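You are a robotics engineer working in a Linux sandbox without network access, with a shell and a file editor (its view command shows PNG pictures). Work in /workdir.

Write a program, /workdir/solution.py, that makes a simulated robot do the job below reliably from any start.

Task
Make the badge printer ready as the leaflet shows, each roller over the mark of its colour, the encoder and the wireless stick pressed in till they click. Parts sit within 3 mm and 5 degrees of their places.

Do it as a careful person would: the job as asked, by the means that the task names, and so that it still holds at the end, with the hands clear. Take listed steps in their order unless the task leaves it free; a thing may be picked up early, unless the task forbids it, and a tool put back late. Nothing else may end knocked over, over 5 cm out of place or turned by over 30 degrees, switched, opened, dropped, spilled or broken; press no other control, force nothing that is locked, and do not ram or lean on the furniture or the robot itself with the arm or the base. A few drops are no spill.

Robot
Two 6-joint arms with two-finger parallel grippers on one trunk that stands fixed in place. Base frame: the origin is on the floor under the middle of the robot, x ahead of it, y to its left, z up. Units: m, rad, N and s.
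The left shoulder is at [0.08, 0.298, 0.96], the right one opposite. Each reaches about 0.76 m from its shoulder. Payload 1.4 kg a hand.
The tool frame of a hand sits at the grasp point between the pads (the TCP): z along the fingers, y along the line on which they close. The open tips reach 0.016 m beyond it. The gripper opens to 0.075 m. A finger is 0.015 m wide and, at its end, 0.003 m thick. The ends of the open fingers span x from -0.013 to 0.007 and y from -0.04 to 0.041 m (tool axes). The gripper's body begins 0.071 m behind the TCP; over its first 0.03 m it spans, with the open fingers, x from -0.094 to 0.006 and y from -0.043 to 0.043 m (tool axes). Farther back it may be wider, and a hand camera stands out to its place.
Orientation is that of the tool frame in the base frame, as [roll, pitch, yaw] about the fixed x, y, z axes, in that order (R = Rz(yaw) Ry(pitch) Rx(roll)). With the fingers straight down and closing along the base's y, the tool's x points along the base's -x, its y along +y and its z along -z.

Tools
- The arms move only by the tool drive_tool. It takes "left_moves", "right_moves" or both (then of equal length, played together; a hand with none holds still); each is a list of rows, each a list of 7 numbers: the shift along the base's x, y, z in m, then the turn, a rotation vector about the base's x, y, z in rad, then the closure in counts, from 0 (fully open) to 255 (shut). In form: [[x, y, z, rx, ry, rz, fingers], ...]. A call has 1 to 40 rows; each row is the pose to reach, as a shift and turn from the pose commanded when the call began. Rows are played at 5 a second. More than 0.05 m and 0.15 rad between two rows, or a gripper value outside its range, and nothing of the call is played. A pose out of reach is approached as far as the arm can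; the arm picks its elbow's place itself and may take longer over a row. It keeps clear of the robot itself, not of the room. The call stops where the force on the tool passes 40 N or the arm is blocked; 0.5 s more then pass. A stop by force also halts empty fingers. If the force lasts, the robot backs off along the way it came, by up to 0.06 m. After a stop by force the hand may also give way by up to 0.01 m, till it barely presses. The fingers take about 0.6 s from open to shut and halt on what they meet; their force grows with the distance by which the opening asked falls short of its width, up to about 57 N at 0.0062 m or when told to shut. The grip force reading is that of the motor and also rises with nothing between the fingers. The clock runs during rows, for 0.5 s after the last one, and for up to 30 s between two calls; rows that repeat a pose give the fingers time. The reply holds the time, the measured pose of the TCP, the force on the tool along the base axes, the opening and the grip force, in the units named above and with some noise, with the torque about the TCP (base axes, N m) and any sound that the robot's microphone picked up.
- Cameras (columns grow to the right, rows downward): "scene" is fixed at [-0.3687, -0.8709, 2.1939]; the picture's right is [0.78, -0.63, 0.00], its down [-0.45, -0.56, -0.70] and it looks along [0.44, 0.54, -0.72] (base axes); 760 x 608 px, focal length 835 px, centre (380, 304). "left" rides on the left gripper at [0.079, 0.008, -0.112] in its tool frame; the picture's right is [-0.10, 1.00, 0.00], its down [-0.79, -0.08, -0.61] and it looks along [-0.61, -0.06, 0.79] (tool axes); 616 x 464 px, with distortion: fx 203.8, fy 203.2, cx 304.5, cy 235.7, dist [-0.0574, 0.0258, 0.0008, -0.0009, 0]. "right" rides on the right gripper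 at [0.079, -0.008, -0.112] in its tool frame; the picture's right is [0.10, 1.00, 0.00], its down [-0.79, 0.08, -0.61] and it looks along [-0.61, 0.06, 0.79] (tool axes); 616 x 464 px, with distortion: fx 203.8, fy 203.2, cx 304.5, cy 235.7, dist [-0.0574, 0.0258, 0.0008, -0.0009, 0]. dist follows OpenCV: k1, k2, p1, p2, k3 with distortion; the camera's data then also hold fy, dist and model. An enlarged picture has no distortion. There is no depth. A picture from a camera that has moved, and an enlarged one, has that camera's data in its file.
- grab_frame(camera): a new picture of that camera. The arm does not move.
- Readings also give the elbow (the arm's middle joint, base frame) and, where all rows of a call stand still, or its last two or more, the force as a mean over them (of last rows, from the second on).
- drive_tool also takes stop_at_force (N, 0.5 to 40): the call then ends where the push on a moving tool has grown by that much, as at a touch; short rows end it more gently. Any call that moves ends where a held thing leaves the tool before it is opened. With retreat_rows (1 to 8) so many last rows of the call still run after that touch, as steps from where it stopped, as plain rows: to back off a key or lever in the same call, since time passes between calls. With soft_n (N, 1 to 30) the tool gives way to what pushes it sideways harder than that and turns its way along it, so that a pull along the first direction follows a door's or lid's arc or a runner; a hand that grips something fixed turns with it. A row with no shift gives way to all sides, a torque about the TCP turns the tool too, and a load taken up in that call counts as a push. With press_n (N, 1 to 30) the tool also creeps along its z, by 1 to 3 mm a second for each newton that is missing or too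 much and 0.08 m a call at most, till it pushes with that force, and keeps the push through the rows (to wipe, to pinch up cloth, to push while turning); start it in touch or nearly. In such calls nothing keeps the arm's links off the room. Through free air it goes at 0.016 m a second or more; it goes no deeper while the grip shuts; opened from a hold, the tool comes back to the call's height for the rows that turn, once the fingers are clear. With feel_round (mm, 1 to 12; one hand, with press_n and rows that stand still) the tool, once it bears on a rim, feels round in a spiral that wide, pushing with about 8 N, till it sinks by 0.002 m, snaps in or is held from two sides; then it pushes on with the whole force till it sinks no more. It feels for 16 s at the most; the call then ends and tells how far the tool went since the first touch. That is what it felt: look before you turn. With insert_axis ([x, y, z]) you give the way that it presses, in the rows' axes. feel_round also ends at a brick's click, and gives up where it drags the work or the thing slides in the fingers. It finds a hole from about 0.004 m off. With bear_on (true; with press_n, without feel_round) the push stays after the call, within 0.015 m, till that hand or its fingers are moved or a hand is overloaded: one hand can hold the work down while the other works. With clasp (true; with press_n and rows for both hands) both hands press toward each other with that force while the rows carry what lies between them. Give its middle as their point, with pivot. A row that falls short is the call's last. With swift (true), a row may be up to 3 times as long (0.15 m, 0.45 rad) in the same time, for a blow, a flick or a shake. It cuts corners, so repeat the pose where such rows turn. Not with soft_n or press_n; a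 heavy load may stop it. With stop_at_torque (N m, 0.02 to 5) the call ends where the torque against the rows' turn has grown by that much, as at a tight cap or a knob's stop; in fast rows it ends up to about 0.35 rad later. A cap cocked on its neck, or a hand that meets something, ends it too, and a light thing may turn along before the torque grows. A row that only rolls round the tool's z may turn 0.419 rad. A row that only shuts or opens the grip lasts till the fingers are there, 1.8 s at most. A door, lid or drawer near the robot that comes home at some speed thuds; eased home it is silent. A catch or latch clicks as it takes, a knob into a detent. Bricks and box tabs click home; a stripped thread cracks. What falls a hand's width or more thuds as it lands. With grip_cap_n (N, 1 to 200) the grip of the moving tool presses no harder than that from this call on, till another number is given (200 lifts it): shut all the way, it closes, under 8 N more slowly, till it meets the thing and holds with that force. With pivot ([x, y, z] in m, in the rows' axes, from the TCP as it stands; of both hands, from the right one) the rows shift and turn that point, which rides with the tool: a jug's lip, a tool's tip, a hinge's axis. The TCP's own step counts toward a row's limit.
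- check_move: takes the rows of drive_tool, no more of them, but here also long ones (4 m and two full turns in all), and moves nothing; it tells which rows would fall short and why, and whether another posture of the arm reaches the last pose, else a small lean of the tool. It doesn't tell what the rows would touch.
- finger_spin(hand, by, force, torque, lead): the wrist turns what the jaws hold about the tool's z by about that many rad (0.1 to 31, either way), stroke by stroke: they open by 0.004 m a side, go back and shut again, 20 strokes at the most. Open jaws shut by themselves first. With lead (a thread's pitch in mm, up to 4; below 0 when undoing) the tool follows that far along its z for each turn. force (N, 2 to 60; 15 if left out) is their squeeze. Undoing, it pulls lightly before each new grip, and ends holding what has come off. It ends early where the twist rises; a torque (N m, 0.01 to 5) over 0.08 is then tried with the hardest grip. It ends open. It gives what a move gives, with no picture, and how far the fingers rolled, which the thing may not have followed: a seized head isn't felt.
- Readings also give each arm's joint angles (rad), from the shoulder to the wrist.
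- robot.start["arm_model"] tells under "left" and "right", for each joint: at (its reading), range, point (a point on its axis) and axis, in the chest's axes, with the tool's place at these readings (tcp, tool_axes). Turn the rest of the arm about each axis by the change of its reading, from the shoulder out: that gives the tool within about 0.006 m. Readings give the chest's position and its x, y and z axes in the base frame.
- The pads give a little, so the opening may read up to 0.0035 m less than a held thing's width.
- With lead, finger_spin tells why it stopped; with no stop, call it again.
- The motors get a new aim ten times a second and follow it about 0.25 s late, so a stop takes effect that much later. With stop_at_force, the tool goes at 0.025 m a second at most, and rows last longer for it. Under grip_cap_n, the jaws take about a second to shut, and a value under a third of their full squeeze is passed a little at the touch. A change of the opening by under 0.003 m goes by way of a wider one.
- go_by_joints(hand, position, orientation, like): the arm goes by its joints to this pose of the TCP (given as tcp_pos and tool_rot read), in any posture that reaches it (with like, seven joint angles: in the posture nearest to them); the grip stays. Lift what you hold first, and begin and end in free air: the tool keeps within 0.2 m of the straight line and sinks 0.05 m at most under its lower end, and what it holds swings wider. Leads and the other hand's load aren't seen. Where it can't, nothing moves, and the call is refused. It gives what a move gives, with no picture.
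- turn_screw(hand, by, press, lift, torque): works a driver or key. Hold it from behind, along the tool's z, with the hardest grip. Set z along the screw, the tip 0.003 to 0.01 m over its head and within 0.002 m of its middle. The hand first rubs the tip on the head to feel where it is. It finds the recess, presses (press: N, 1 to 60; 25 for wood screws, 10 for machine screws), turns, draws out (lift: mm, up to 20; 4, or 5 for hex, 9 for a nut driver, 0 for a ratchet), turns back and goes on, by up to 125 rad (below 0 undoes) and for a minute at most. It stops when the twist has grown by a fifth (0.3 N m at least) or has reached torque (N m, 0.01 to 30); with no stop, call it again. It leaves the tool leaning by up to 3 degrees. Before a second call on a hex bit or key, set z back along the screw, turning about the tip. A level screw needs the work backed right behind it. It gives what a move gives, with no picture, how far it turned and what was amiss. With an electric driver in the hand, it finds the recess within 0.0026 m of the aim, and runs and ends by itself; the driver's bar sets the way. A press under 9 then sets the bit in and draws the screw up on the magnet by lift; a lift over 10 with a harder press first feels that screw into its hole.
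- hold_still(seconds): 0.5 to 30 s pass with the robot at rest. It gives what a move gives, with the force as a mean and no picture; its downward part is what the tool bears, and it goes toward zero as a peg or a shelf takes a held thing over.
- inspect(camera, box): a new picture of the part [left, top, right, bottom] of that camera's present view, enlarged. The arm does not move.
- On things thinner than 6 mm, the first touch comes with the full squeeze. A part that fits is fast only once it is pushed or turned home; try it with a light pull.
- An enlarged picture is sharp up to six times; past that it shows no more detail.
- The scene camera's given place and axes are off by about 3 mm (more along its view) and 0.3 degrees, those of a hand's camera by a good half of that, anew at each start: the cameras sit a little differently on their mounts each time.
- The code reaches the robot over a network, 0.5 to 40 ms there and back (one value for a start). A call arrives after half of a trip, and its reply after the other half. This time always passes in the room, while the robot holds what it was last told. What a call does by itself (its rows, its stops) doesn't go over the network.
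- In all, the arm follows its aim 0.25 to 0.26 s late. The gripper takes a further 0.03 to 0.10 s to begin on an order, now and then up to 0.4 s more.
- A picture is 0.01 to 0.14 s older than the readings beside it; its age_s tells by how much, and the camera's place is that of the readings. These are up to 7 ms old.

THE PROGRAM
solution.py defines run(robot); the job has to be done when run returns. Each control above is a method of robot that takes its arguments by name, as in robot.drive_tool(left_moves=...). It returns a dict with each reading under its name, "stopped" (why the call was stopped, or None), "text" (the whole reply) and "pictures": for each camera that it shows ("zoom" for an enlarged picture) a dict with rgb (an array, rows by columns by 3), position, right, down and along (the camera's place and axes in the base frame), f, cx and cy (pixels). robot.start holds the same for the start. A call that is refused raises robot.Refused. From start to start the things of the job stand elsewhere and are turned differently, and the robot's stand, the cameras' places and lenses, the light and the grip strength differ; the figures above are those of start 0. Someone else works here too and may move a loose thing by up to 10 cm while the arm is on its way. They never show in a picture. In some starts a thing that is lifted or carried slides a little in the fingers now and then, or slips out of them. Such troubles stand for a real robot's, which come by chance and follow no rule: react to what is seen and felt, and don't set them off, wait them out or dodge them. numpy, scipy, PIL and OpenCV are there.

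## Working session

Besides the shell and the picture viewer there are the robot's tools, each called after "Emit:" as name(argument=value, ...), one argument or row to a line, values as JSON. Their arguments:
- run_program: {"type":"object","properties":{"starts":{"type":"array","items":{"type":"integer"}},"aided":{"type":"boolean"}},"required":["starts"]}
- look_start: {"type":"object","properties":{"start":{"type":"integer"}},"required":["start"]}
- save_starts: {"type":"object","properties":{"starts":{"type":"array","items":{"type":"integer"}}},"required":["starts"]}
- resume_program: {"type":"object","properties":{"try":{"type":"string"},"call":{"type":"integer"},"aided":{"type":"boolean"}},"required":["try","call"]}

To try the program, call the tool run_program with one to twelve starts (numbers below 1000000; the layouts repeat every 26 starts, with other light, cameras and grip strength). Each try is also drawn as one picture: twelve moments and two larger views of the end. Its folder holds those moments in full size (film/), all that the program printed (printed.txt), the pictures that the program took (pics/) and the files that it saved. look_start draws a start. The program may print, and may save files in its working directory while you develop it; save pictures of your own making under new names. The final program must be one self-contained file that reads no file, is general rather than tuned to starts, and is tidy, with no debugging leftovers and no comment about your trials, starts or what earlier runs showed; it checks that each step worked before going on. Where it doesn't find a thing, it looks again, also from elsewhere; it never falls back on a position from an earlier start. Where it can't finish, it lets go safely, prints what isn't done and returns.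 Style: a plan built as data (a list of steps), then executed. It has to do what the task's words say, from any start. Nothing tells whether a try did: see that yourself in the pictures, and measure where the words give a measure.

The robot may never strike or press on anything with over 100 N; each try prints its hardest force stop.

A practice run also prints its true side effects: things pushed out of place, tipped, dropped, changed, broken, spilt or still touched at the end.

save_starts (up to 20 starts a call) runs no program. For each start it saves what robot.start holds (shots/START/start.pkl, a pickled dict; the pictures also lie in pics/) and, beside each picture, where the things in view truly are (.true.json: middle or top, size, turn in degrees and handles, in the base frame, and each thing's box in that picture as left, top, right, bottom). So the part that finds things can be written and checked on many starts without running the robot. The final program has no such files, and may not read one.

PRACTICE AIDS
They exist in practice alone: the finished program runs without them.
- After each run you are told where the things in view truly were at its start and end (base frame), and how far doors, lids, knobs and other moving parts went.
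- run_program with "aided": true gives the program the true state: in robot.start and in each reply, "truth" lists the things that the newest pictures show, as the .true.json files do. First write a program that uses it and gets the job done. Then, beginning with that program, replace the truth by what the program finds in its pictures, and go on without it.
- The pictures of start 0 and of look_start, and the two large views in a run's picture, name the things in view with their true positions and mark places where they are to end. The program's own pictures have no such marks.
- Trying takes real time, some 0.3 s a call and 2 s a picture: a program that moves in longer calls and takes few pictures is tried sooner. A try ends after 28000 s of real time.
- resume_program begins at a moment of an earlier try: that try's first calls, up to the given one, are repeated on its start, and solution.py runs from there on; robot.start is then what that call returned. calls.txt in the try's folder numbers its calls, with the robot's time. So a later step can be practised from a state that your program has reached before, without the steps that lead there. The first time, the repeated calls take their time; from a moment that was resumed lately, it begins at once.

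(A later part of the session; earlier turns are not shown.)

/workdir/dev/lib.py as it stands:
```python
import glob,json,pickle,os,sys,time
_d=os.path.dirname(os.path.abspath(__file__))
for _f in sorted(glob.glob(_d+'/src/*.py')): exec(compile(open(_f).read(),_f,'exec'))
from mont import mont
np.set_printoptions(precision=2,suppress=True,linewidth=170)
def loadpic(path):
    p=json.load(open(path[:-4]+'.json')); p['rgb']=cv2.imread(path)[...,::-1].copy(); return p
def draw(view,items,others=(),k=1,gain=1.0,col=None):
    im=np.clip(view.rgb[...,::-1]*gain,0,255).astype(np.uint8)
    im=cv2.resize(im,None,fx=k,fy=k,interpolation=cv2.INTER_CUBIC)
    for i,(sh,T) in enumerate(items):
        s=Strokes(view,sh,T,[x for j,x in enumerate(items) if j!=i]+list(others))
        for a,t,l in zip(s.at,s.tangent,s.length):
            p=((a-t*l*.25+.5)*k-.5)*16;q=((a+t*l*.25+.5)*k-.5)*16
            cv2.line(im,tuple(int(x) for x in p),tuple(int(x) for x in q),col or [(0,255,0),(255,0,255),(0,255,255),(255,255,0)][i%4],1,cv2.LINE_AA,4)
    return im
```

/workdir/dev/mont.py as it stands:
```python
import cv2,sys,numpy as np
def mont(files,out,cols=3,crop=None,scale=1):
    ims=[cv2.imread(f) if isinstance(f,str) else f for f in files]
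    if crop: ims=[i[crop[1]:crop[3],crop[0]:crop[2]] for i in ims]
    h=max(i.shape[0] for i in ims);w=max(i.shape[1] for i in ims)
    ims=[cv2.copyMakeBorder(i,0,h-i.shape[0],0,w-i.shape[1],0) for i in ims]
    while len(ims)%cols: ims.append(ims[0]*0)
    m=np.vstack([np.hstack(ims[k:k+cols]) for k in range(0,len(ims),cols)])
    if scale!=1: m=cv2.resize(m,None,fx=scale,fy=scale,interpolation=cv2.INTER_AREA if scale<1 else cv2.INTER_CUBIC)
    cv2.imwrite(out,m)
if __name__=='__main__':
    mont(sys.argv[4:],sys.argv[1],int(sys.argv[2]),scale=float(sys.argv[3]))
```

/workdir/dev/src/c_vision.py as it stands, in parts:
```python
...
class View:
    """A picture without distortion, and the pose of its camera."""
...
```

Emit:
run_program(
  starts=[9],
  aided=true,
)

```text
start 9: the program ran to its end; ended at 21 s after 26 calls; force stops 0; side effects: none; picture: runs/007_start9/film.png
truly, at the start (base frame, m): feed roller middle [0.413, 0.072, 0.757], turned -105.0 degrees; cleaning roller middle [0.425, 0.118, 0.757], turned -105.0 degrees; ribbon cassette middle [0.445, 0.434, 0.754], turned -13.0 degrees; printer hood middle [0.612, 0.394, 0.78], turned 12.0 degrees; card hopper middle [0.39, -0.301, 0.766], turned -122.0 degrees; blank card stack middle [0.509, -0.254, 0.75], turned 3.0 degrees; card weight middle [0.562, -0.381, 0.75], turned 126.0 degrees; hopper lid middle [0.43, -0.116, 0.751], turned -22.0 degrees; card catcher middle [0.757, -0.33, 0.754], turned -163.0 degrees; card encoder middle [0.38, 0.206, 0.75], turned 85.0 degrees; wireless stick middle [0.469, -0.012, 0.769], turned -85.0 degrees; roller rest middle [0.419, 0.094, 0.752], turned -105.0 degrees; stick stand middle [0.469, -0.012, 0.749], turned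 -85.0 degrees; badge printer middle [0.58, 0.03, 0.79], turned -90.0 degrees
truly, at the end (base frame, m): feed roller middle [0.413, 0.072, 0.757], turned -105.0 degrees; cleaning roller middle [0.425, 0.118, 0.757], turned -105.0 degrees; ribbon cassette middle [0.445, 0.434, 0.754], turned -13.0 degrees; printer hood middle [0.612, 0.394, 0.78], turned 12.0 degrees; card hopper middle [0.39, -0.301, 0.766], turned -122.0 degrees; blank card stack middle [0.509, -0.254, 0.75], turned 3.0 degrees; card weight middle [0.562, -0.381, 0.75], turned 126.0 degrees; hopper lid middle [0.43, -0.116, 0.751], turned -22.0 degrees; card catcher middle [0.757, -0.33, 0.754], turned -163.0 degrees; card encoder middle [0.38, 0.206, 0.75], turned 85.0 degrees; wireless stick middle [0.469, -0.012, 0.769], turned -85.0 degrees; stick stand middle [0.469, -0.012, 0.749], turned -85.0 degrees; badge printer middle [0.58, 0.03, 0.79], turned -90.0 degrees; roller rest middle [0.419, 0.094, 0.752], turned -105.0 degrees; printer leaflet middle [0.812, 0.056, 0.873], turned -78.0 degrees
(array([0.49040392, 0.69474901, 1.02360532, 1.22992697, 0.88982875,
       0.37978207]), np.float64(0.06612062673863778))
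0.075 0.0
(array([0.49040392, 0.69474901, 1.02360532, 1.22992697, 0.88982875,
       0.37978207]), np.float64(0.06612062673863778))
0.0 35.7
(array([ 0.46589032,  1.3247576 ,  0.        ,  2.29868559,  0.51566113,
       -0.75602386]), np.float64(-0.041370836215035234))
it found no way there; nothing moved
(array([ 0.46589032,  1.3247576 ,  0.        ,  2.29868559,  0.51566113,
       -0.75602386]), np.float64(-0.041370836215035234))
it found no way there; nothing moved
(array([ 0.46589032,  1.3247576 ,  0.        ,  2.29868559,  0.51566113,
       -0.75602386]), np.float64(-0.041370836215035234))
it found no way there; nothing moved
0 0.075 0.1 8.6
64 0.0559 0.1 9.7
128 0.037 0.0 10.9
192 0.0191 0.0 12.0
230 0.008 0.0 13.1
245 0.0021 0.0 14.3
255 0.0 40.3 15.2
245 0.0021 0.0 16.5
230 0.008 0.0 17.7
192 0.0191 0.1 19.0
128 0.037 0.1 20.1
64 0.0559 0.0 21.3
```

```bash
cd /workdir/dev; cat > t4.py <<'E'
from lib import *
L=pickle.load(open(f'../runs/007_start9/data.pkl','rb'))
def grid(p,tcp,ax):
    v=View(p); im=(255*(v.rgb[...,::-1]/255.)**0.55).astype(np.uint8).copy()
    return im
mont([grid(e[k],e['tcp'],0) for e,k in ((L[1],'a'),(L[1],'b'),(L[2],'a'),(L[-1],'b'))],'m1.png',2)
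for e in L: print(e['a']['f']/norm(e['tcp'][:3,3]-e['a']['position'])/1000,e['b']['f']/norm(e['tcp'][:3,3]-e['a']['position'])/1000)
E
python t4.py
```

```text
Traceback (most recent call last):
  File "/workdir/dev/t4.py", line 6, in <module>
    mont([grid(e[k],e['tcp'],0) for e,k in ((L[1],'a'),(L[1],'b'),(L[2],'a'),(L[-1],'b'))],'m1.png',2)
                                                                   ~^^^
IndexError: list index out of range
```

View /workdir/dev/m1.png

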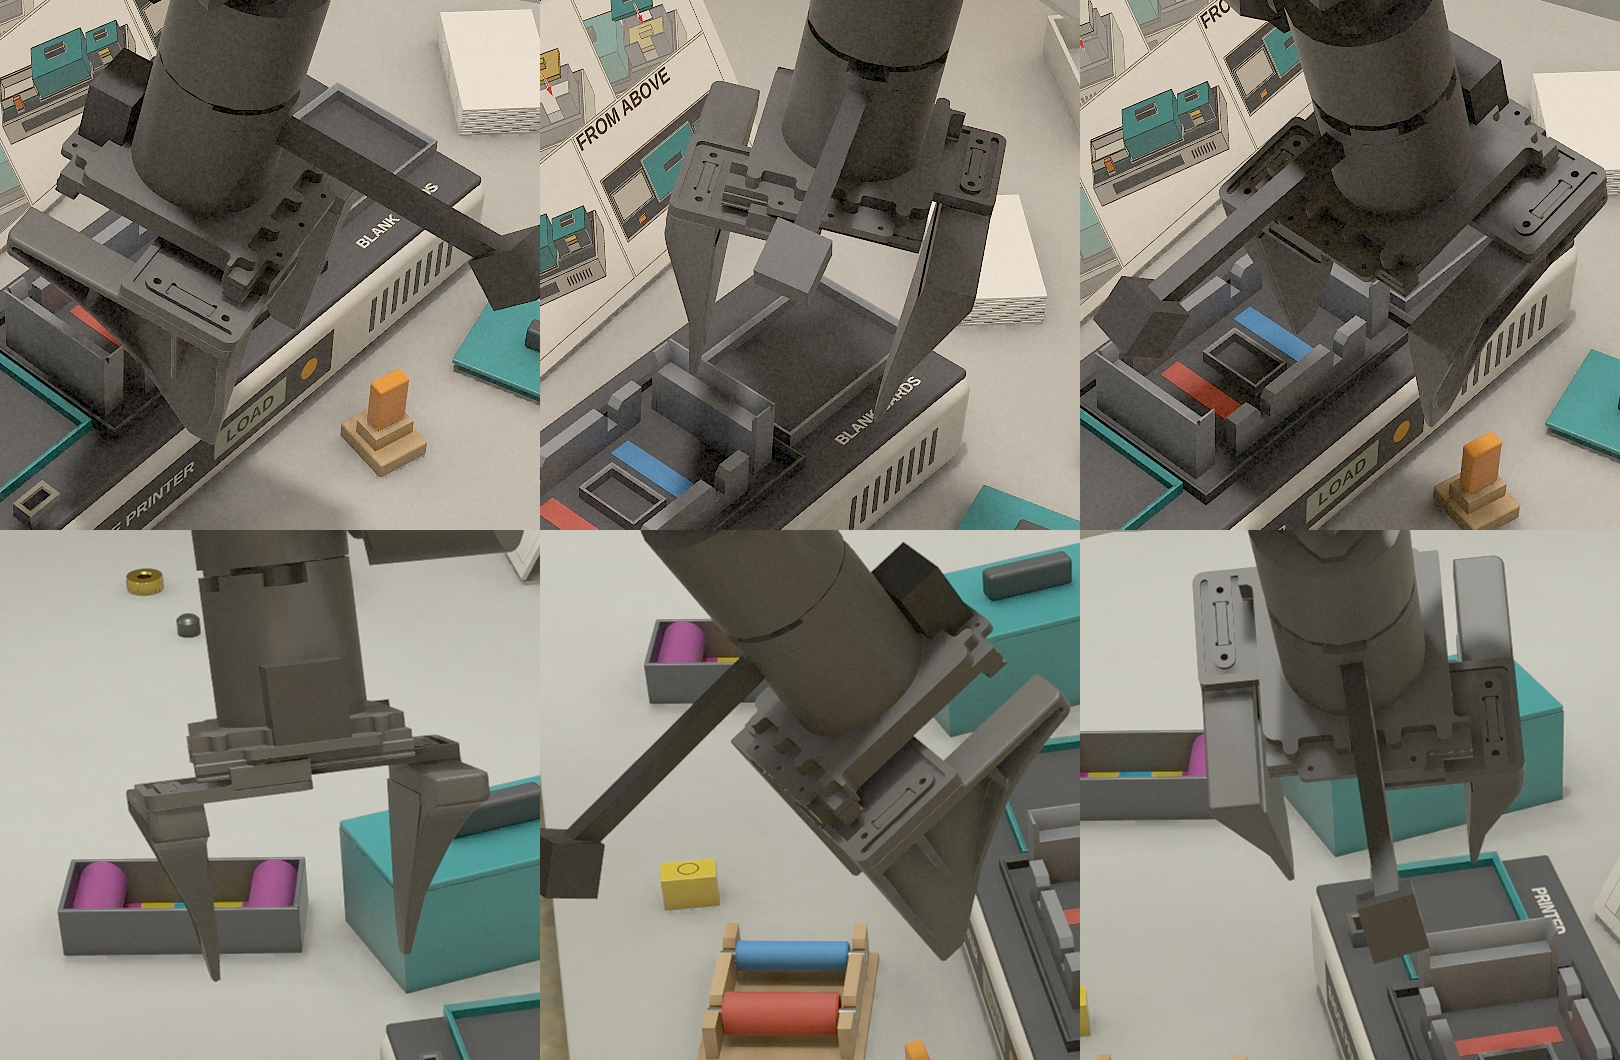

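```bash
cd /workdir/dev; cat > t4.py <<'E'
from lib import *
L=pickle.load(open(f'../runs/007_start9/data.pkl','rb'))
def grid(p,tcp,ax):
    v=View(p); im=(255*(v.rgb[...,::-1]/255.)**0.55).astype(np.uint8).copy()
    return im
mont([grid(e[k],e['tcp'],0) for e,k in ((L[1],'a'),(L[1],'b'),(L[0],'h'),(L[1],'h'))],'m1.png',2)
for e in L: print(e['a']['f']/norm(e['tcp'][:3,3]-e['a']['position'])/1000,e['b']['f']/norm(e['tcp'][:3,3]-e['a']['position'])/1000)
E
python t4.py
```

```text
5.340540592525865 2.1632673975995713
5.3412145047085495 2.1581153088313223
```

View /workdir/dev/m1.png

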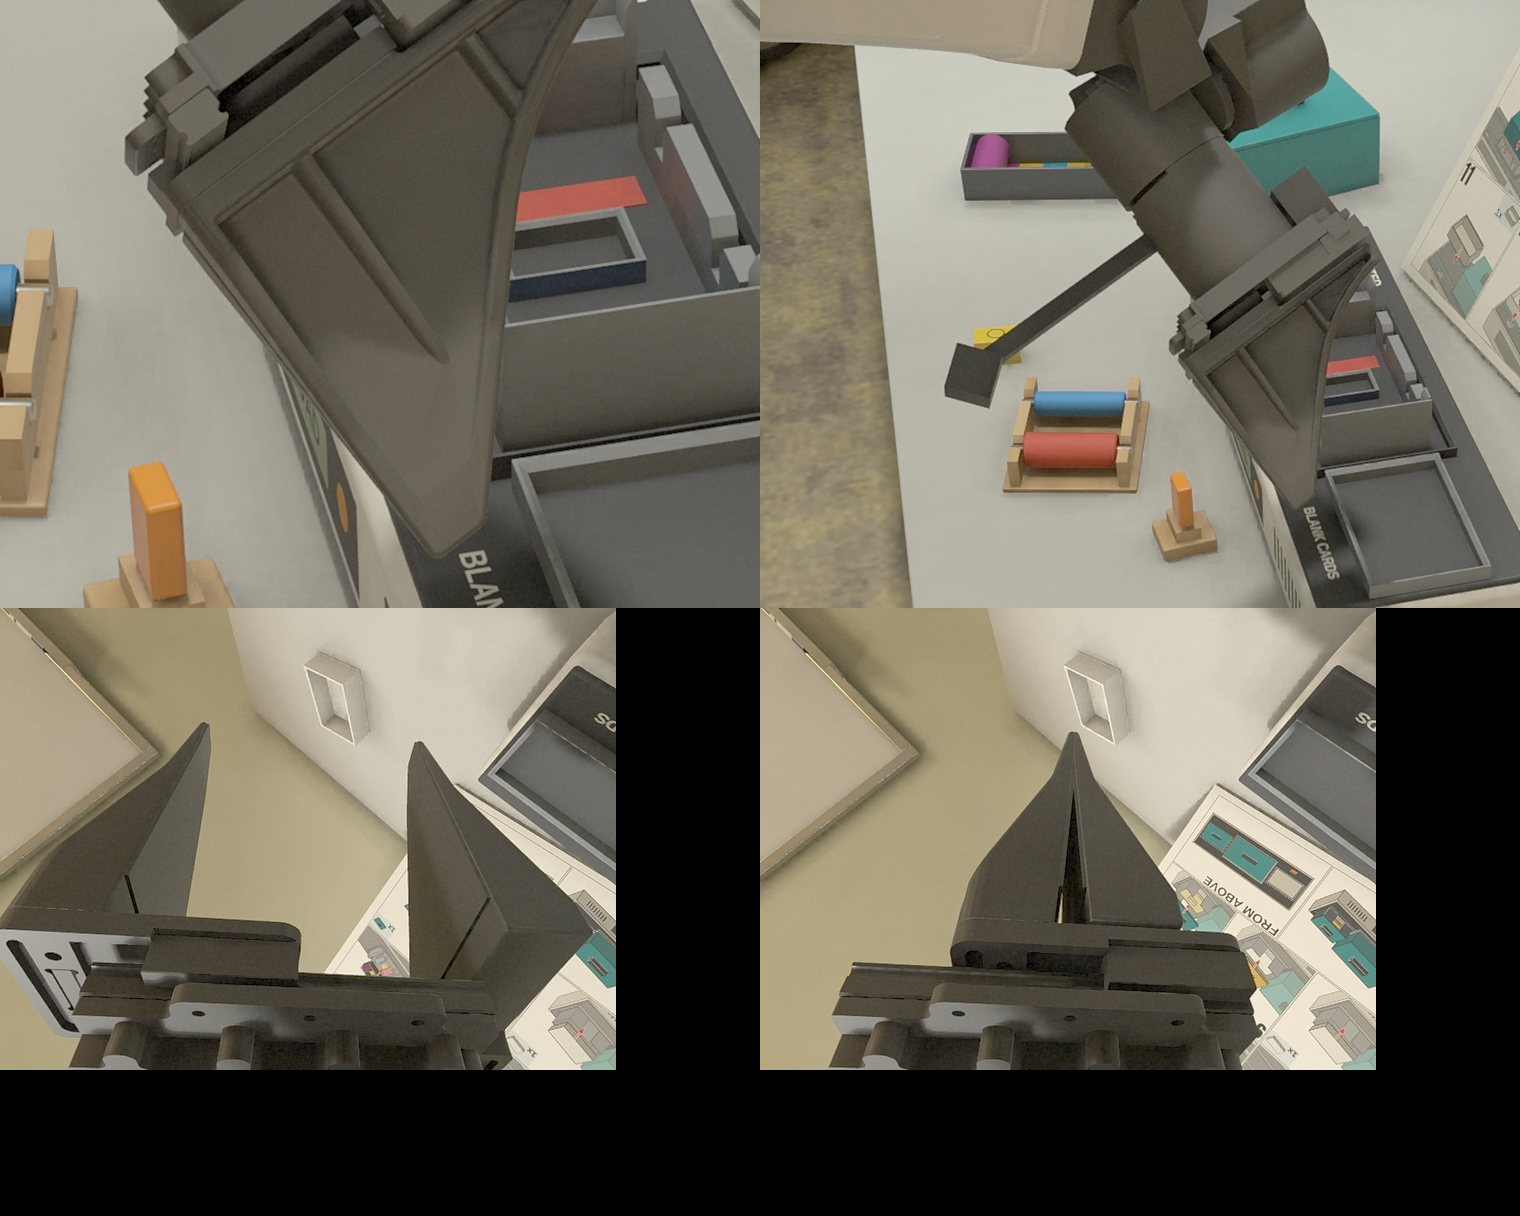

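```bash
cd /workdir; ls; ls dev dev/src runs; wc dev/src/*.py; cat dev/src/a_geom.py
```

```text
dev
pics
runs
shots
solution.py
start0
dev:
bundle.py
exp1.py
exp2.py
kin0.py
kin1.py
lib.py
m1.png
m2.png
models_p.py
mont.py
ov.py
ov0.png
ov12.png
ov16.png
ov4.png
ov8.png
src
t1.py
t2.pkl
t2.py
t3.pkl
t3.py
t4.py
tri.py

dev/src:
a_geom.py
b_arm.py
c_vision.py

runs:
002_start0
004_start0
005_start1
005_start10
005_start12
005_start15
005_start35
005_start44
005_start5
005_start9
006_start13
006_start14
006_start9
007_start9
  221  1146  8847 dev/src/a_geom.py
   60   390  2764 dev/src/b_arm.py
  177  1174  9334 dev/src/c_vision.py
  458  2710 20945 total
import cv2
import numpy as np
from numpy.linalg import inv, norm

MM = 1e-3
DEG = np.pi / 180
UP = np.array([0.0, 0.0, 1.0])


# ---------------------------------------------------------------- rigid motions

def turn(vector):
    """Rotation matrix of a rotation vector."""
    return cv2.Rodrigues(np.asarray(vector, float))[0]


def unturn(rotation):
    """Rotation vector of a rotation matrix."""
    m = rotation[:3, :3]
    axis = 0.5 * np.array([m[2, 1] - m[1, 2], m[0, 2] - m[2, 0], m[1, 0] - m[0, 1]])
    sine, cosine = norm(axis), 0.5 * (np.trace(m) - 1)
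    if cosine < -0.99:
        return cv2.Rodrigues(np.ascontiguousarray(m))[0].ravel()
    return axis * (np.arctan2(sine, cosine) / sine if sine > 1e-12 else 1.0)


def frame(place=(0, 0, 0), rotation=None):
    pose = np.eye(4)
    pose[:3, 3] = place
    if rotation is not None:
        pose[:3, :3] = rotation
    return pose


def flat(x, y, z, yaw=0.0):
    """Pose of something that stands level."""
    return frame((x, y, z), turn((0, 0, yaw)))


def nudge(step):
    """Pose of a six-vector: a shift, then a rotation vector."""
    return frame(step[:3], turn(step[3:]))


def offset(a, b):
    """The six-vector that leads from pose a to pose b, in the axes of a."""
    d = inv(a) @ b
    return np.r_[d[:3, 3], unturn(d)]


def adjoint(pose):
    """Carries six-vectors from the axes of a pose to those of its parent."""
    r, (x, y, z) = pose[:3, :3], pose[:3, 3]
    a = np.zeros((6, 6))
    a[:3, :3] = a[3:, 3:] = r
    a[:3, 3:] = np.array([[0, -z, y], [z, 0, -x], [-y, x, 0]]) @ r
    return a


def carry(pose, points):
    return np.asarray(points) @ pose[:3, :3].T + pose[:3, 3]


def shifted(pose, shift):
    return frame(pose[:3, 3] + shift, pose[:3, :3])


def heading(pose):
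    return np.arctan2(pose[1, 0], pose[0, 0])


def unit(v):
    return v / np.maximum(norm(v, axis=-1, keepdims=True), 1e-12)


def spread(mm, degrees):
    """Covariance of a six-vector from standard deviations."""
    return np.diag(np.r_[np.ones(3) * mm * MM, np.ones(3) * degrees * DEG] ** 2)


# ---------------------------------------------------------------- shapes

# Colours relative to the table top; None where the colour is not known.
PAINTS = {
    "table": (1.0, 1.0, 1.0), "deck": (0.34, 0.34, 0.37), "black": (0.2, 0.2, 0.21),
    "grey": (0.62, 0.64, 0.7), "slate": (0.38, 0.42, 0.48), "beige": (1.2, 1.18, 1.13),
    "white": (1.3, 1.3, 1.3), "teal": (0.24, 0.8, 0.85), "red": (1.08, 0.3, 0.27),
    "blue": (0.3, 0.68, 1.28), "yellow": (1.35, 1.12, 0.3), "gold": (1.0, 0.78, 0.25),
    "orange": (1.3, 0.65, 0.15), "wood": (0.98, 0.72, 0.48), "purple": (0.8, 0.27, 0.65),
    "cyan": (0.2, 0.85, 1.15), "pink": (1.0, 0.2, 0.55), "olive": (0.62, 0.7, 0.56),
    "steel": None,
}
PAINT_NAMES = list(PAINTS)
PAINT_RGB = np.array([c or (np.nan,) * 3 for c in PAINTS.values()])


class Solid:
    """A convex outline (mm) drawn out along one of the axes."""

    def __init__(self, outline, axis, span, paint, fillet=0.0, smooth=False, decal=False):
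        outline = np.array(outline, float) * MM
        following = np.roll(outline, -1, 0)
        if np.sum(outline[:, 0] * following[:, 1] - outline[:, 1] * following[:, 0]) < 0:
            outline = outline[::-1]
        across = [k for k in range(3) if k != axis]
        count = len(outline)
        low, high = np.zeros((2, count, 3))
        low[:, across] = high[:, across] = outline
        low[:, axis], high[:, axis] = min(span) * MM, max(span) * MM
        side = np.roll(outline, -1, 0) - outline
        walls = np.zeros((count, 3))
        walls[:, across] = unit(np.c_[side[:, 1], -side[:, 0]])
        cap = np.tile(np.eye(3)[axis], (count, 1))
        self.corners = np.r_[low, high]
        self.normals = np.r_[walls, -cap[:1], cap[:1]]
        self.levels = np.sum(self.normals * np.r_[low, low[:1], high[:1]], 1)
        self.paint, self.fillet, self.decal = PAINT_NAMES.index(paint), fillet * MM, decal
        none = np.zeros((count, 1))
        self.edges = np.r_[np.c_[low, high, walls, np.roll(walls, 1, 0), none + smooth],
                           np.c_[low, np.roll(low, -1, 0), walls, -cap, none],
                           np.c_[high, np.roll(high, -1, 0), walls, cap, none]]


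def span(extent):
    return (-extent, extent) if np.isscalar(extent) else extent


def box(x, y, z, paint, **more):
    """A box; each extent is a half width or a pair of bounds."""
    (x0, x1), (y0, y1) = span(x), span(y)
    return Solid([(x0, y0), (x1, y0), (x1, y1), (x0, y1)], 2, span(z), paint, **more)


def rod(axis, centre, radius, extent, paint, sides=20):
    angles = (np.arange(sides) + 0.5) * 2 * np.pi / sides
    outline = np.c_[np.cos(angles), np.sin(angles)] * radius * 1.006 + centre
    return Solid(outline, axis, span(extent), paint, smooth=True)


def both(extent):
    return [extent, (-extent[1], -extent[0])]


def lip(inner, width, z, bevel, side, centre=0.0):
    """Outline of a wall that is bevelled on its inner side."""
    points = [(inner, z[0]), (inner + width, z[0]), (inner + width, z[1]),
              (inner + bevel[0], z[1]), (inner, z[1] - bevel[1])]
    return [(centre + side * u, v) for u, v in points]


def rim(x, y, half_x, half_y, width, z, bevel, paint):
    """Four bevelled walls round an opening."""
    along_x = (x - half_x - width, x + half_x + width)
    along_y = (y - half_y - width, y + half_y + width)
    return ([Solid(lip(half_x, width, z, bevel, s, x), 1, along_y, paint) for s in (1, -1)]
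            + [Solid(lip(half_y, width, z, bevel, s, y), 0, along_x, paint) for s in (1, -1)])


class Shape:
    """A rigid union of convex solids."""

    def __init__(self, solids):
        self.solids = solids
        self.normals = np.concatenate([s.normals for s in solids]).astype(np.float32)
        self.levels = np.concatenate([s.levels for s in solids]).astype(np.float32)
        sizes = [len(s.levels) for s in solids]
        self.first = np.cumsum([0] + sizes[:-1])
        self.owner = np.repeat(np.arange(len(solids)), sizes)
        self.paints = np.array([s.paint for s in solids])
        self.corners = np.concatenate([s.corners for s in solids])
        self.low, self.high = self.corners.min(0), self.corners.max(0)
        self.middle = (self.low + self.high) / 2
        self.radius = norm(self.high - self.low) / 2
        pieces = []
        for solid in solids:
            for edge in solid.edges:
                a, b = edge[:3], edge[3:6]
                length = norm(b - a)
                if length < 0.4 * MM + 2 * solid.fillet:
                    continue
                trim = solid.fillet / length
                cuts = np.linspace(trim, 1 - trim, int(length / 0.02) + 2)[:, None]
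                ends = a + cuts * (b - a)
                pieces += [np.r_[p, q, edge[6:], solid.fillet] for p, q in zip(ends, ends[1:])]
        self.edges = np.array(pieces)

    def cast(self, eye, rays):
        """Distance, face normal and paint where unit rays from the eye first meet the shape."""
        distance = np.full(len(rays), np.inf)
        normal, paint = np.zeros((len(rays), 3)), np.zeros(len(rays), int)
        towards = self.middle - eye
        near = np.flatnonzero(towards @ towards - (rays @ towards) ** 2 < self.radius ** 2)
        if len(near):
            slope = self.normals @ rays[near].T.astype(np.float32)
            slope[np.abs(slope) < 1e-9] = 1e-9
            reach = (self.levels - self.normals @ eye).astype(np.float32)[:, None] / slope
            entries = np.where(slope < 0, reach, -np.inf)
            enter = np.maximum.reduceat(entries, self.first)
            leave = np.minimum.reduceat(np.where(slope > 0, reach, np.inf), self.first)
            enter[(enter > leave) | (enter < 0)] = np.inf
            solid, nearest = enter.argmin(0), enter.min(0)
            face = np.where(self.owner[:, None] == solid, entries, -np.inf).argmax(0)
            distance[near], normal[near], paint[near] = nearest, self.normals[face], self.paints[solid]
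        return distance, normal, paint

    def gap(self, points):
        """Lower bound of the distance of points from the shape; negative inside."""
        heights = self.normals @ points.T.astype(np.float32) - self.levels[:, None]
        return np.maximum.reduceat(heights, self.first).min(0)


def cast(scene, eye, rays):
    """Like Shape.cast for a list of (shape, pose); a ray that meets nothing shows the table."""
    distance = np.full(len(rays), np.inf)
    normal, paint = np.tile(UP, (len(rays), 1)), np.zeros(len(rays), int)
    for shape, pose in scene:
        r = pose[:3, :3]
        d, n, p = shape.cast((eye - pose[:3, 3]) @ r, rays @ r)
        nearer = d < distance
        distance[nearer], normal[nearer], paint[nearer] = d[nearer], n[nearer] @ r.T, p[nearer]
    return distance, normal, paint
```

```bash
cd /workdir; cat dev/src/b_arm.py dev/src/c_vision.py
```

```text
# ---------------------------------------------------------------- the arms

SIDES = {"left": 1, "right": -1}
SHOULDER = np.array([0.06, 0.3, 0.96])
SHOULDER_OFFSET, UPPER_ARM, FOREARM, WRIST = 0.02, 0.264, 0.2523, 0.074
TOOL_OFFSET = np.array([0.044, 0.0, 0.1664])
# Joint angles are counted from the arm that stands straight up, about these axes.
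JOINT_AXES = (2, 1, 1, 1, 0, 2)
JOINT_LOW = np.array([-2.58, -1.536, 0.0, -1.295, -1.536, -2.059])
JOINT_HIGH = np.array([2.58, 2.059, 2.814, 1.776, 1.536, 2.059])
FULL_GAP = 0.075


def links(side, joints):
    """The frames behind each of the six joints, and that of the tool."""
    steps = (SHOULDER * (1, side, 1), (SHOULDER_OFFSET, 0, 0), (0, 0, UPPER_ARM),
             (0, 0, FOREARM), (0, 0, WRIST), (0, 0, 0))
    pose, frames = np.eye(4), []
    for step, axis, angle in zip(steps, JOINT_AXES, joints):
        pose = pose @ frame(step, turn(np.eye(3)[axis] * angle))
        frames.append(pose)
    return frames + [pose @ frame(TOOL_OFFSET)]


def postures(side, poses):
    """Joint angles for tool poses, and how far each stays within the arm's stretch (m)."""
    r, place = poses[..., :3, :3], poses[..., :3, 3]
    wrist = place - r @ TOOL_OFFSET - SHOULDER * (1, side, 1)
    swing = np.arctan2(wrist[..., 1], wrist[..., 0])
    outward = np.stack([np.cos(swing), np.sin(swing), 0 * swing], -1)
    across = np.cross(UP, outward)
    lean = np.sum(r[..., 2] * across, -1)
    link = unit(r[..., 2] - lean[..., None] * across)
    hub = wrist - WRIST * link
    out, height = np.sum(hub * outward, -1) - SHOULDER_OFFSET, hub[..., 2]
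    stretch = np.hypot(out, height)
    bend = np.arccos(np.clip((stretch ** 2 - UPPER_ARM ** 2 - FOREARM ** 2) / (2 * UPPER_ARM * FOREARM), -1, 1))
    lift = np.arctan2(out, height) - np.arctan2(FOREARM * np.sin(bend), UPPER_ARM + FOREARM * np.cos(bend))
    pitch = np.arctan2(np.sum(link * outward, -1), link[..., 2]) % (2 * np.pi)
    x0 = np.cross(across, link)
    roll = np.arctan2(np.sum(r[..., 0] * np.cross(r[..., 2], x0), -1), np.sum(r[..., 0] * x0, -1))
    joints = np.stack([swing, lift, bend, pitch - lift - bend, -np.arcsin(np.clip(lean, -1, 1)), roll], -1)
    return joints, UPPER_ARM + FOREARM - stretch


def hand_rotation(yaw, tilt, bank=0.0):
    """The tool's axes, with the camera looking toward yaw and the fingers leaning that way by tilt."""
    return turn((0, 0, yaw)) @ turn((bank, 0, 0)) @ turn((0, -tilt, 0)) @ np.diag([-1.0, 1.0, -1.0])


def from_angles(angles):
    roll, pitch, yaw = angles
    return turn((0, 0, yaw)) @ turn((0, pitch, 0)) @ turn((roll, 0, 0))


def to_angles(r):
    return [float(np.arctan2(r[2, 1], r[2, 2])), float(-np.arcsin(np.clip(r[2, 0], -1, 1))),
            float(np.arctan2(r[1, 0], r[0, 0]))]


# ---------------------------------------------------------------- fitting shapes to pictures

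class View:
    """A picture without distortion, and the pose of its camera."""

    def __init__(self, picture, pose=None):
        self.rgb = picture["rgb"]
        self.f = picture["f"]
        self.centre = np.array([picture["cx"], picture["cy"]]) - 0.5
        self.size = np.array(self.rgb.shape[1::-1])
        self.pose = camera_pose(picture) if pose is None else pose
        self.soft = cv2.GaussianBlur(self.rgb.astype(np.float32), (0, 0), 0.6)

    def project(self, points):
        """Pixels and depths of points."""
        local = (points - self.pose[:3, 3]) @ self.pose[:3, :3]
        depth = local[..., 2]
        return self.f * local[..., :2] / np.maximum(depth, 1e-4)[..., None] + self.centre, depth

    def rays(self, pixels):
        return unit(np.c_[(pixels - self.centre) / self.f, np.ones(len(pixels))]) @ self.pose[:3, :3].T

    def holds(self, pixels, margin=0):
        return np.all((pixels > margin) & (pixels < self.size - 1 - margin), -1)

    def sample(self, pixels):
        grid = pixels.reshape(len(pixels), -1, 2).astype(np.float32)
        colours = cv2.remap(self.soft, grid, None, cv2.INTER_LINEAR, borderMode=cv2.BORDER_REPLICATE)
        return colours.reshape(pixels.shape[:-1] + (3,))


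def camera_pose(picture):
    u, _, v = np.linalg.svd(np.array([picture["right"], picture["down"], picture["along"]]).T)
    return frame(picture["position"], u @ v)


class Strokes:
    """The short pieces of a shape's edges that a view should show."""

    def __init__(self, view, shape, pose, others=(), length=14.0, most=700):
        self.view = view
        eye = view.pose[:3, 3]
        e = shape.edges
        a, b = carry(pose, e[:, :3]), carry(pose, e[:, 3:6])
        n1, n2 = e[:, 6:9] @ pose[:3, :3].T, e[:, 9:12] @ pose[:3, :3].T
        facing1, facing2 = np.sum(n1 * (eye - a), 1) > 0, np.sum(n2 * (eye - a), 1) > 0
        contour = facing1 != facing2
        (pa, da), (pb, db) = view.project(a), view.project(b)
        keep = contour | (facing1 & facing2 & (e[:, 12] == 0) & (e[:, 13] < 0.7 * MM))
        keep &= (np.minimum(da, db) > 0.02) & (view.holds(pa) | view.holds(pb))
        keep &= norm(pb - pa, axis=1) > 1.5
        keep = np.flatnonzero(keep)
        pixels = norm(pb - pa, axis=1)[keep]
        length = max(length, pixels.sum() / (2 * most))
        counts = np.maximum(np.round(pixels / length), 1).astype(int)
        index = np.repeat(keep, counts)
        parts = np.repeat(counts, counts)
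        share = (np.arange(len(index)) - np.repeat(np.cumsum(counts) - counts, counts) + 0.5) / parts
        points = a[index] + share[:, None] * (b - a)[index]
        tangent = unit((pb - pa)[index])
        normal = np.c_[-tangent[:, 1], tangent[:, 0]]
        at = view.project(points)[0]
        rays = view.rays(np.r_[at, at + 0.4 * normal, at - 0.4 * normal])
        distance, face, paint = (x.reshape((3, len(at)) + x.shape[1:])
                                 for x in cast([(shape, pose), *others], eye, rays))
        own = norm(points - eye, axis=1)
        slack = 0.3 * MM + 4 * own / view.f
        seam = (paint[1] == paint[2]) & (np.sum(face[1] * face[2], 1) > 0.93)
        seam &= np.abs(np.minimum(distance[1], 9) - np.minimum(distance[2], 9)) < slack
        shown = (distance[0] > own - 0.3 * MM) & ~seam & view.holds(at, 3)

        sides = n1[index] + n2[index]
        outward = unit(np.cross((b - a)[index], points - eye))
        outward *= np.sign(np.sum(outward * sides, 1))[:, None]
        rounding = np.where(contour[index, None], outward - sides, unit(sides) - sides)
        points = points + rounding * (e[index, 13] * (e[index, 12] == 0))[:, None]
        shade = 0.55 + 0.45 * np.clip(face[..., 2], 0, 1)
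        colour = PAINT_RGB[paint] * shade[..., None]
        step = np.nan_to_num((colour[1] - colour[2]) / (colour[1] + colour[2]).mean(1, keepdims=True))

        self.points, self.tangent, self.normal = points[shown], tangent[shown], normal[shown]
        self.step = step[shown]
        self.length = (norm(pb - pa, axis=1)[index] / parts)[shown]
        self.weight = np.clip(self.length / length, 0.2, 1.0)
        self.piece = index[shown]
        self.at, depth = view.project(self.points)
        # How each stroke moves in the picture for a nudge of the shape in its own axes.
        rows = np.zeros((len(depth), 2, 3))
        rows[:, 0, 0] = rows[:, 1, 1] = view.f
        rows[:, :, 2] = view.centre - self.at
        rows = rows / depth[:, None, None] @ view.pose[:3, :3].T @ pose[:3, :3]
        local = carry(inv(pose), self.points)
        self.flow = np.concatenate([rows, np.cross(local[:, None], rows)], 2)
        self.slopes = np.einsum("nk,nkj->nj", self.normal, self.flow)

    def edges(self, reach, keep=5):
        """Offsets and strengths (0 to 1) of the best edges across each stroke."""
        if not len(self.at):
            return np.zeros((2, 0, keep))
        across = np.arange(-reach - 2, reach + 3)
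        along = np.linspace(-0.42, 0.42, 7) * self.length[:, None]
        grid = (self.at[:, None, None] + across[None, :, None, None] * self.normal[:, None, None]
                + along[:, None, :, None] * self.tangent[:, None, None])
        profile = self.view.sample(grid).mean(2)
        change = profile[:, 2:] - profile[:, :-2]
        size = norm(change, axis=2) + 1e-6
        left, middle, right = size[:, :-2], size[:, 1:-1], size[:, 2:]
        peak = (middle > left) & (middle >= right)
        place = across[2:-2] + 0.5 * (left - right) / np.minimum(left - 2 * middle + right, -1e-6)
        contrast = middle / (profile[:, 2:-2].mean(2) + 25)
        agreement = np.einsum("nkc,nc->nk", change[:, 1:-1], unit(self.step)) / middle
        trust = np.clip(norm(self.step, axis=1) / 0.5, 0, 0.92)[:, None]
        strength = peak * contrast ** 2 / (contrast ** 2 + 0.07 ** 2)
        strength *= 1 - trust + trust * np.clip((agreement - 0.1) / 0.65, 0, 1)
        best = np.argsort(-strength, 1)[:, :keep]
        return np.take_along_axis(np.where(peak, place, 0), best, 1), np.take_along_axis(strength, best, 1)


class Fit:
    """A fitted pose, what the pictures tell about it, and the share of edges that were seen."""

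    def __init__(self, pose, information=None, quality=0.0, count=0.0):
        self.pose, self.quality, self.count = pose, quality, count
        self.information = np.zeros((6, 6)) if information is None else information


def settle(steps, slopes, weight, places, strengths, mean, precision, widths):
    """Improves several guesses of a nudge at once, pulling strokes onto the nearest edges."""
    for width in widths:
        miss = places - (steps @ slopes.T)[:, :, None]
        likely = strengths * np.exp(-0.5 * (miss / width) ** 2)
        total = likely.sum(2) + 0.12
        pull = weight / total / max(width, 0.8) ** 2
        share = likely.sum(2) * pull
        information = np.einsum("hn,ni,nj->hij", share, slopes, slopes, optimize=True)
        push = ((likely * places).sum(2) * pull) @ slopes + 4 * precision @ mean
        steps = np.linalg.solve(information + 4 * precision, push[..., None])[..., 0]
    away = steps - mean
    score = np.log(total / 0.12) @ weight - 2 * np.einsum("hi,ij,hj->h", away, precision, away)
    return steps, score, information, np.minimum(likely.sum(2), 1)


def align(views, shape, prior, covariance, others=(), start=None, rounds=3, guesses=1500):
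    """Fits a shape to the edges in some views, from a prior pose with its covariance."""
    random = np.random.default_rng(0)
    covariance = covariance + spread(0.01, 0.002)
    precision = inv(covariance)
    root = np.linalg.cholesky(covariance)
    fit = Fit(prior if start is None else start)
    for left in range(rounds - 1, -1, -1):
        strokes = [Strokes(view, shape, fit.pose, others) for view in views]
        slopes = np.concatenate([s.slopes for s in strokes])
        weight = np.concatenate([s.weight for s in strokes])
        if len(slopes) < 6:
            return Fit(fit.pose)
        scale = (0.12, 0.4, 1.0)[min(left, 2)]
        scatter = scale * np.percentile(norm(slopes @ root, axis=1), 75)
        reach = int(np.clip(3 * scatter + 3, 4, 45))
        places, strengths = np.concatenate([s.edges(reach, 4 + reach // 8) for s in strokes], 1)
        steps = np.zeros((1, 6))
        width = np.clip(scatter / 3, 1.2, 5.0)
        if left and scatter > 1.0:
            bins = np.arange(-reach, reach + 1)
            table = (strengths[:, None] * np.exp(-0.5 * ((places[:, None] - bins[:, None]) / width) ** 2)).max(2)
            tried = random.normal(size=(guesses, 6)) @ root.T * scale
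            cells = np.clip(np.round(tried @ slopes.T).astype(int) + reach, 0, 2 * reach)
            order = np.argsort(-table[np.arange(len(slopes)), cells] @ weight)
            steps = np.r_[steps, tried[order[:15]]]
        widths = np.r_[np.geomspace(width, 0.8, 6), 0.8]
        steps, score, information, seen = settle(
            steps, slopes, weight, places, strengths, offset(fit.pose, prior), precision, widths)
        best = score.argmax()
        fit = Fit(fit.pose @ nudge(steps[best]), information[best] / 4,
                  seen[best] @ weight / weight.sum(), seen[best] @ weight)
    return fit
```

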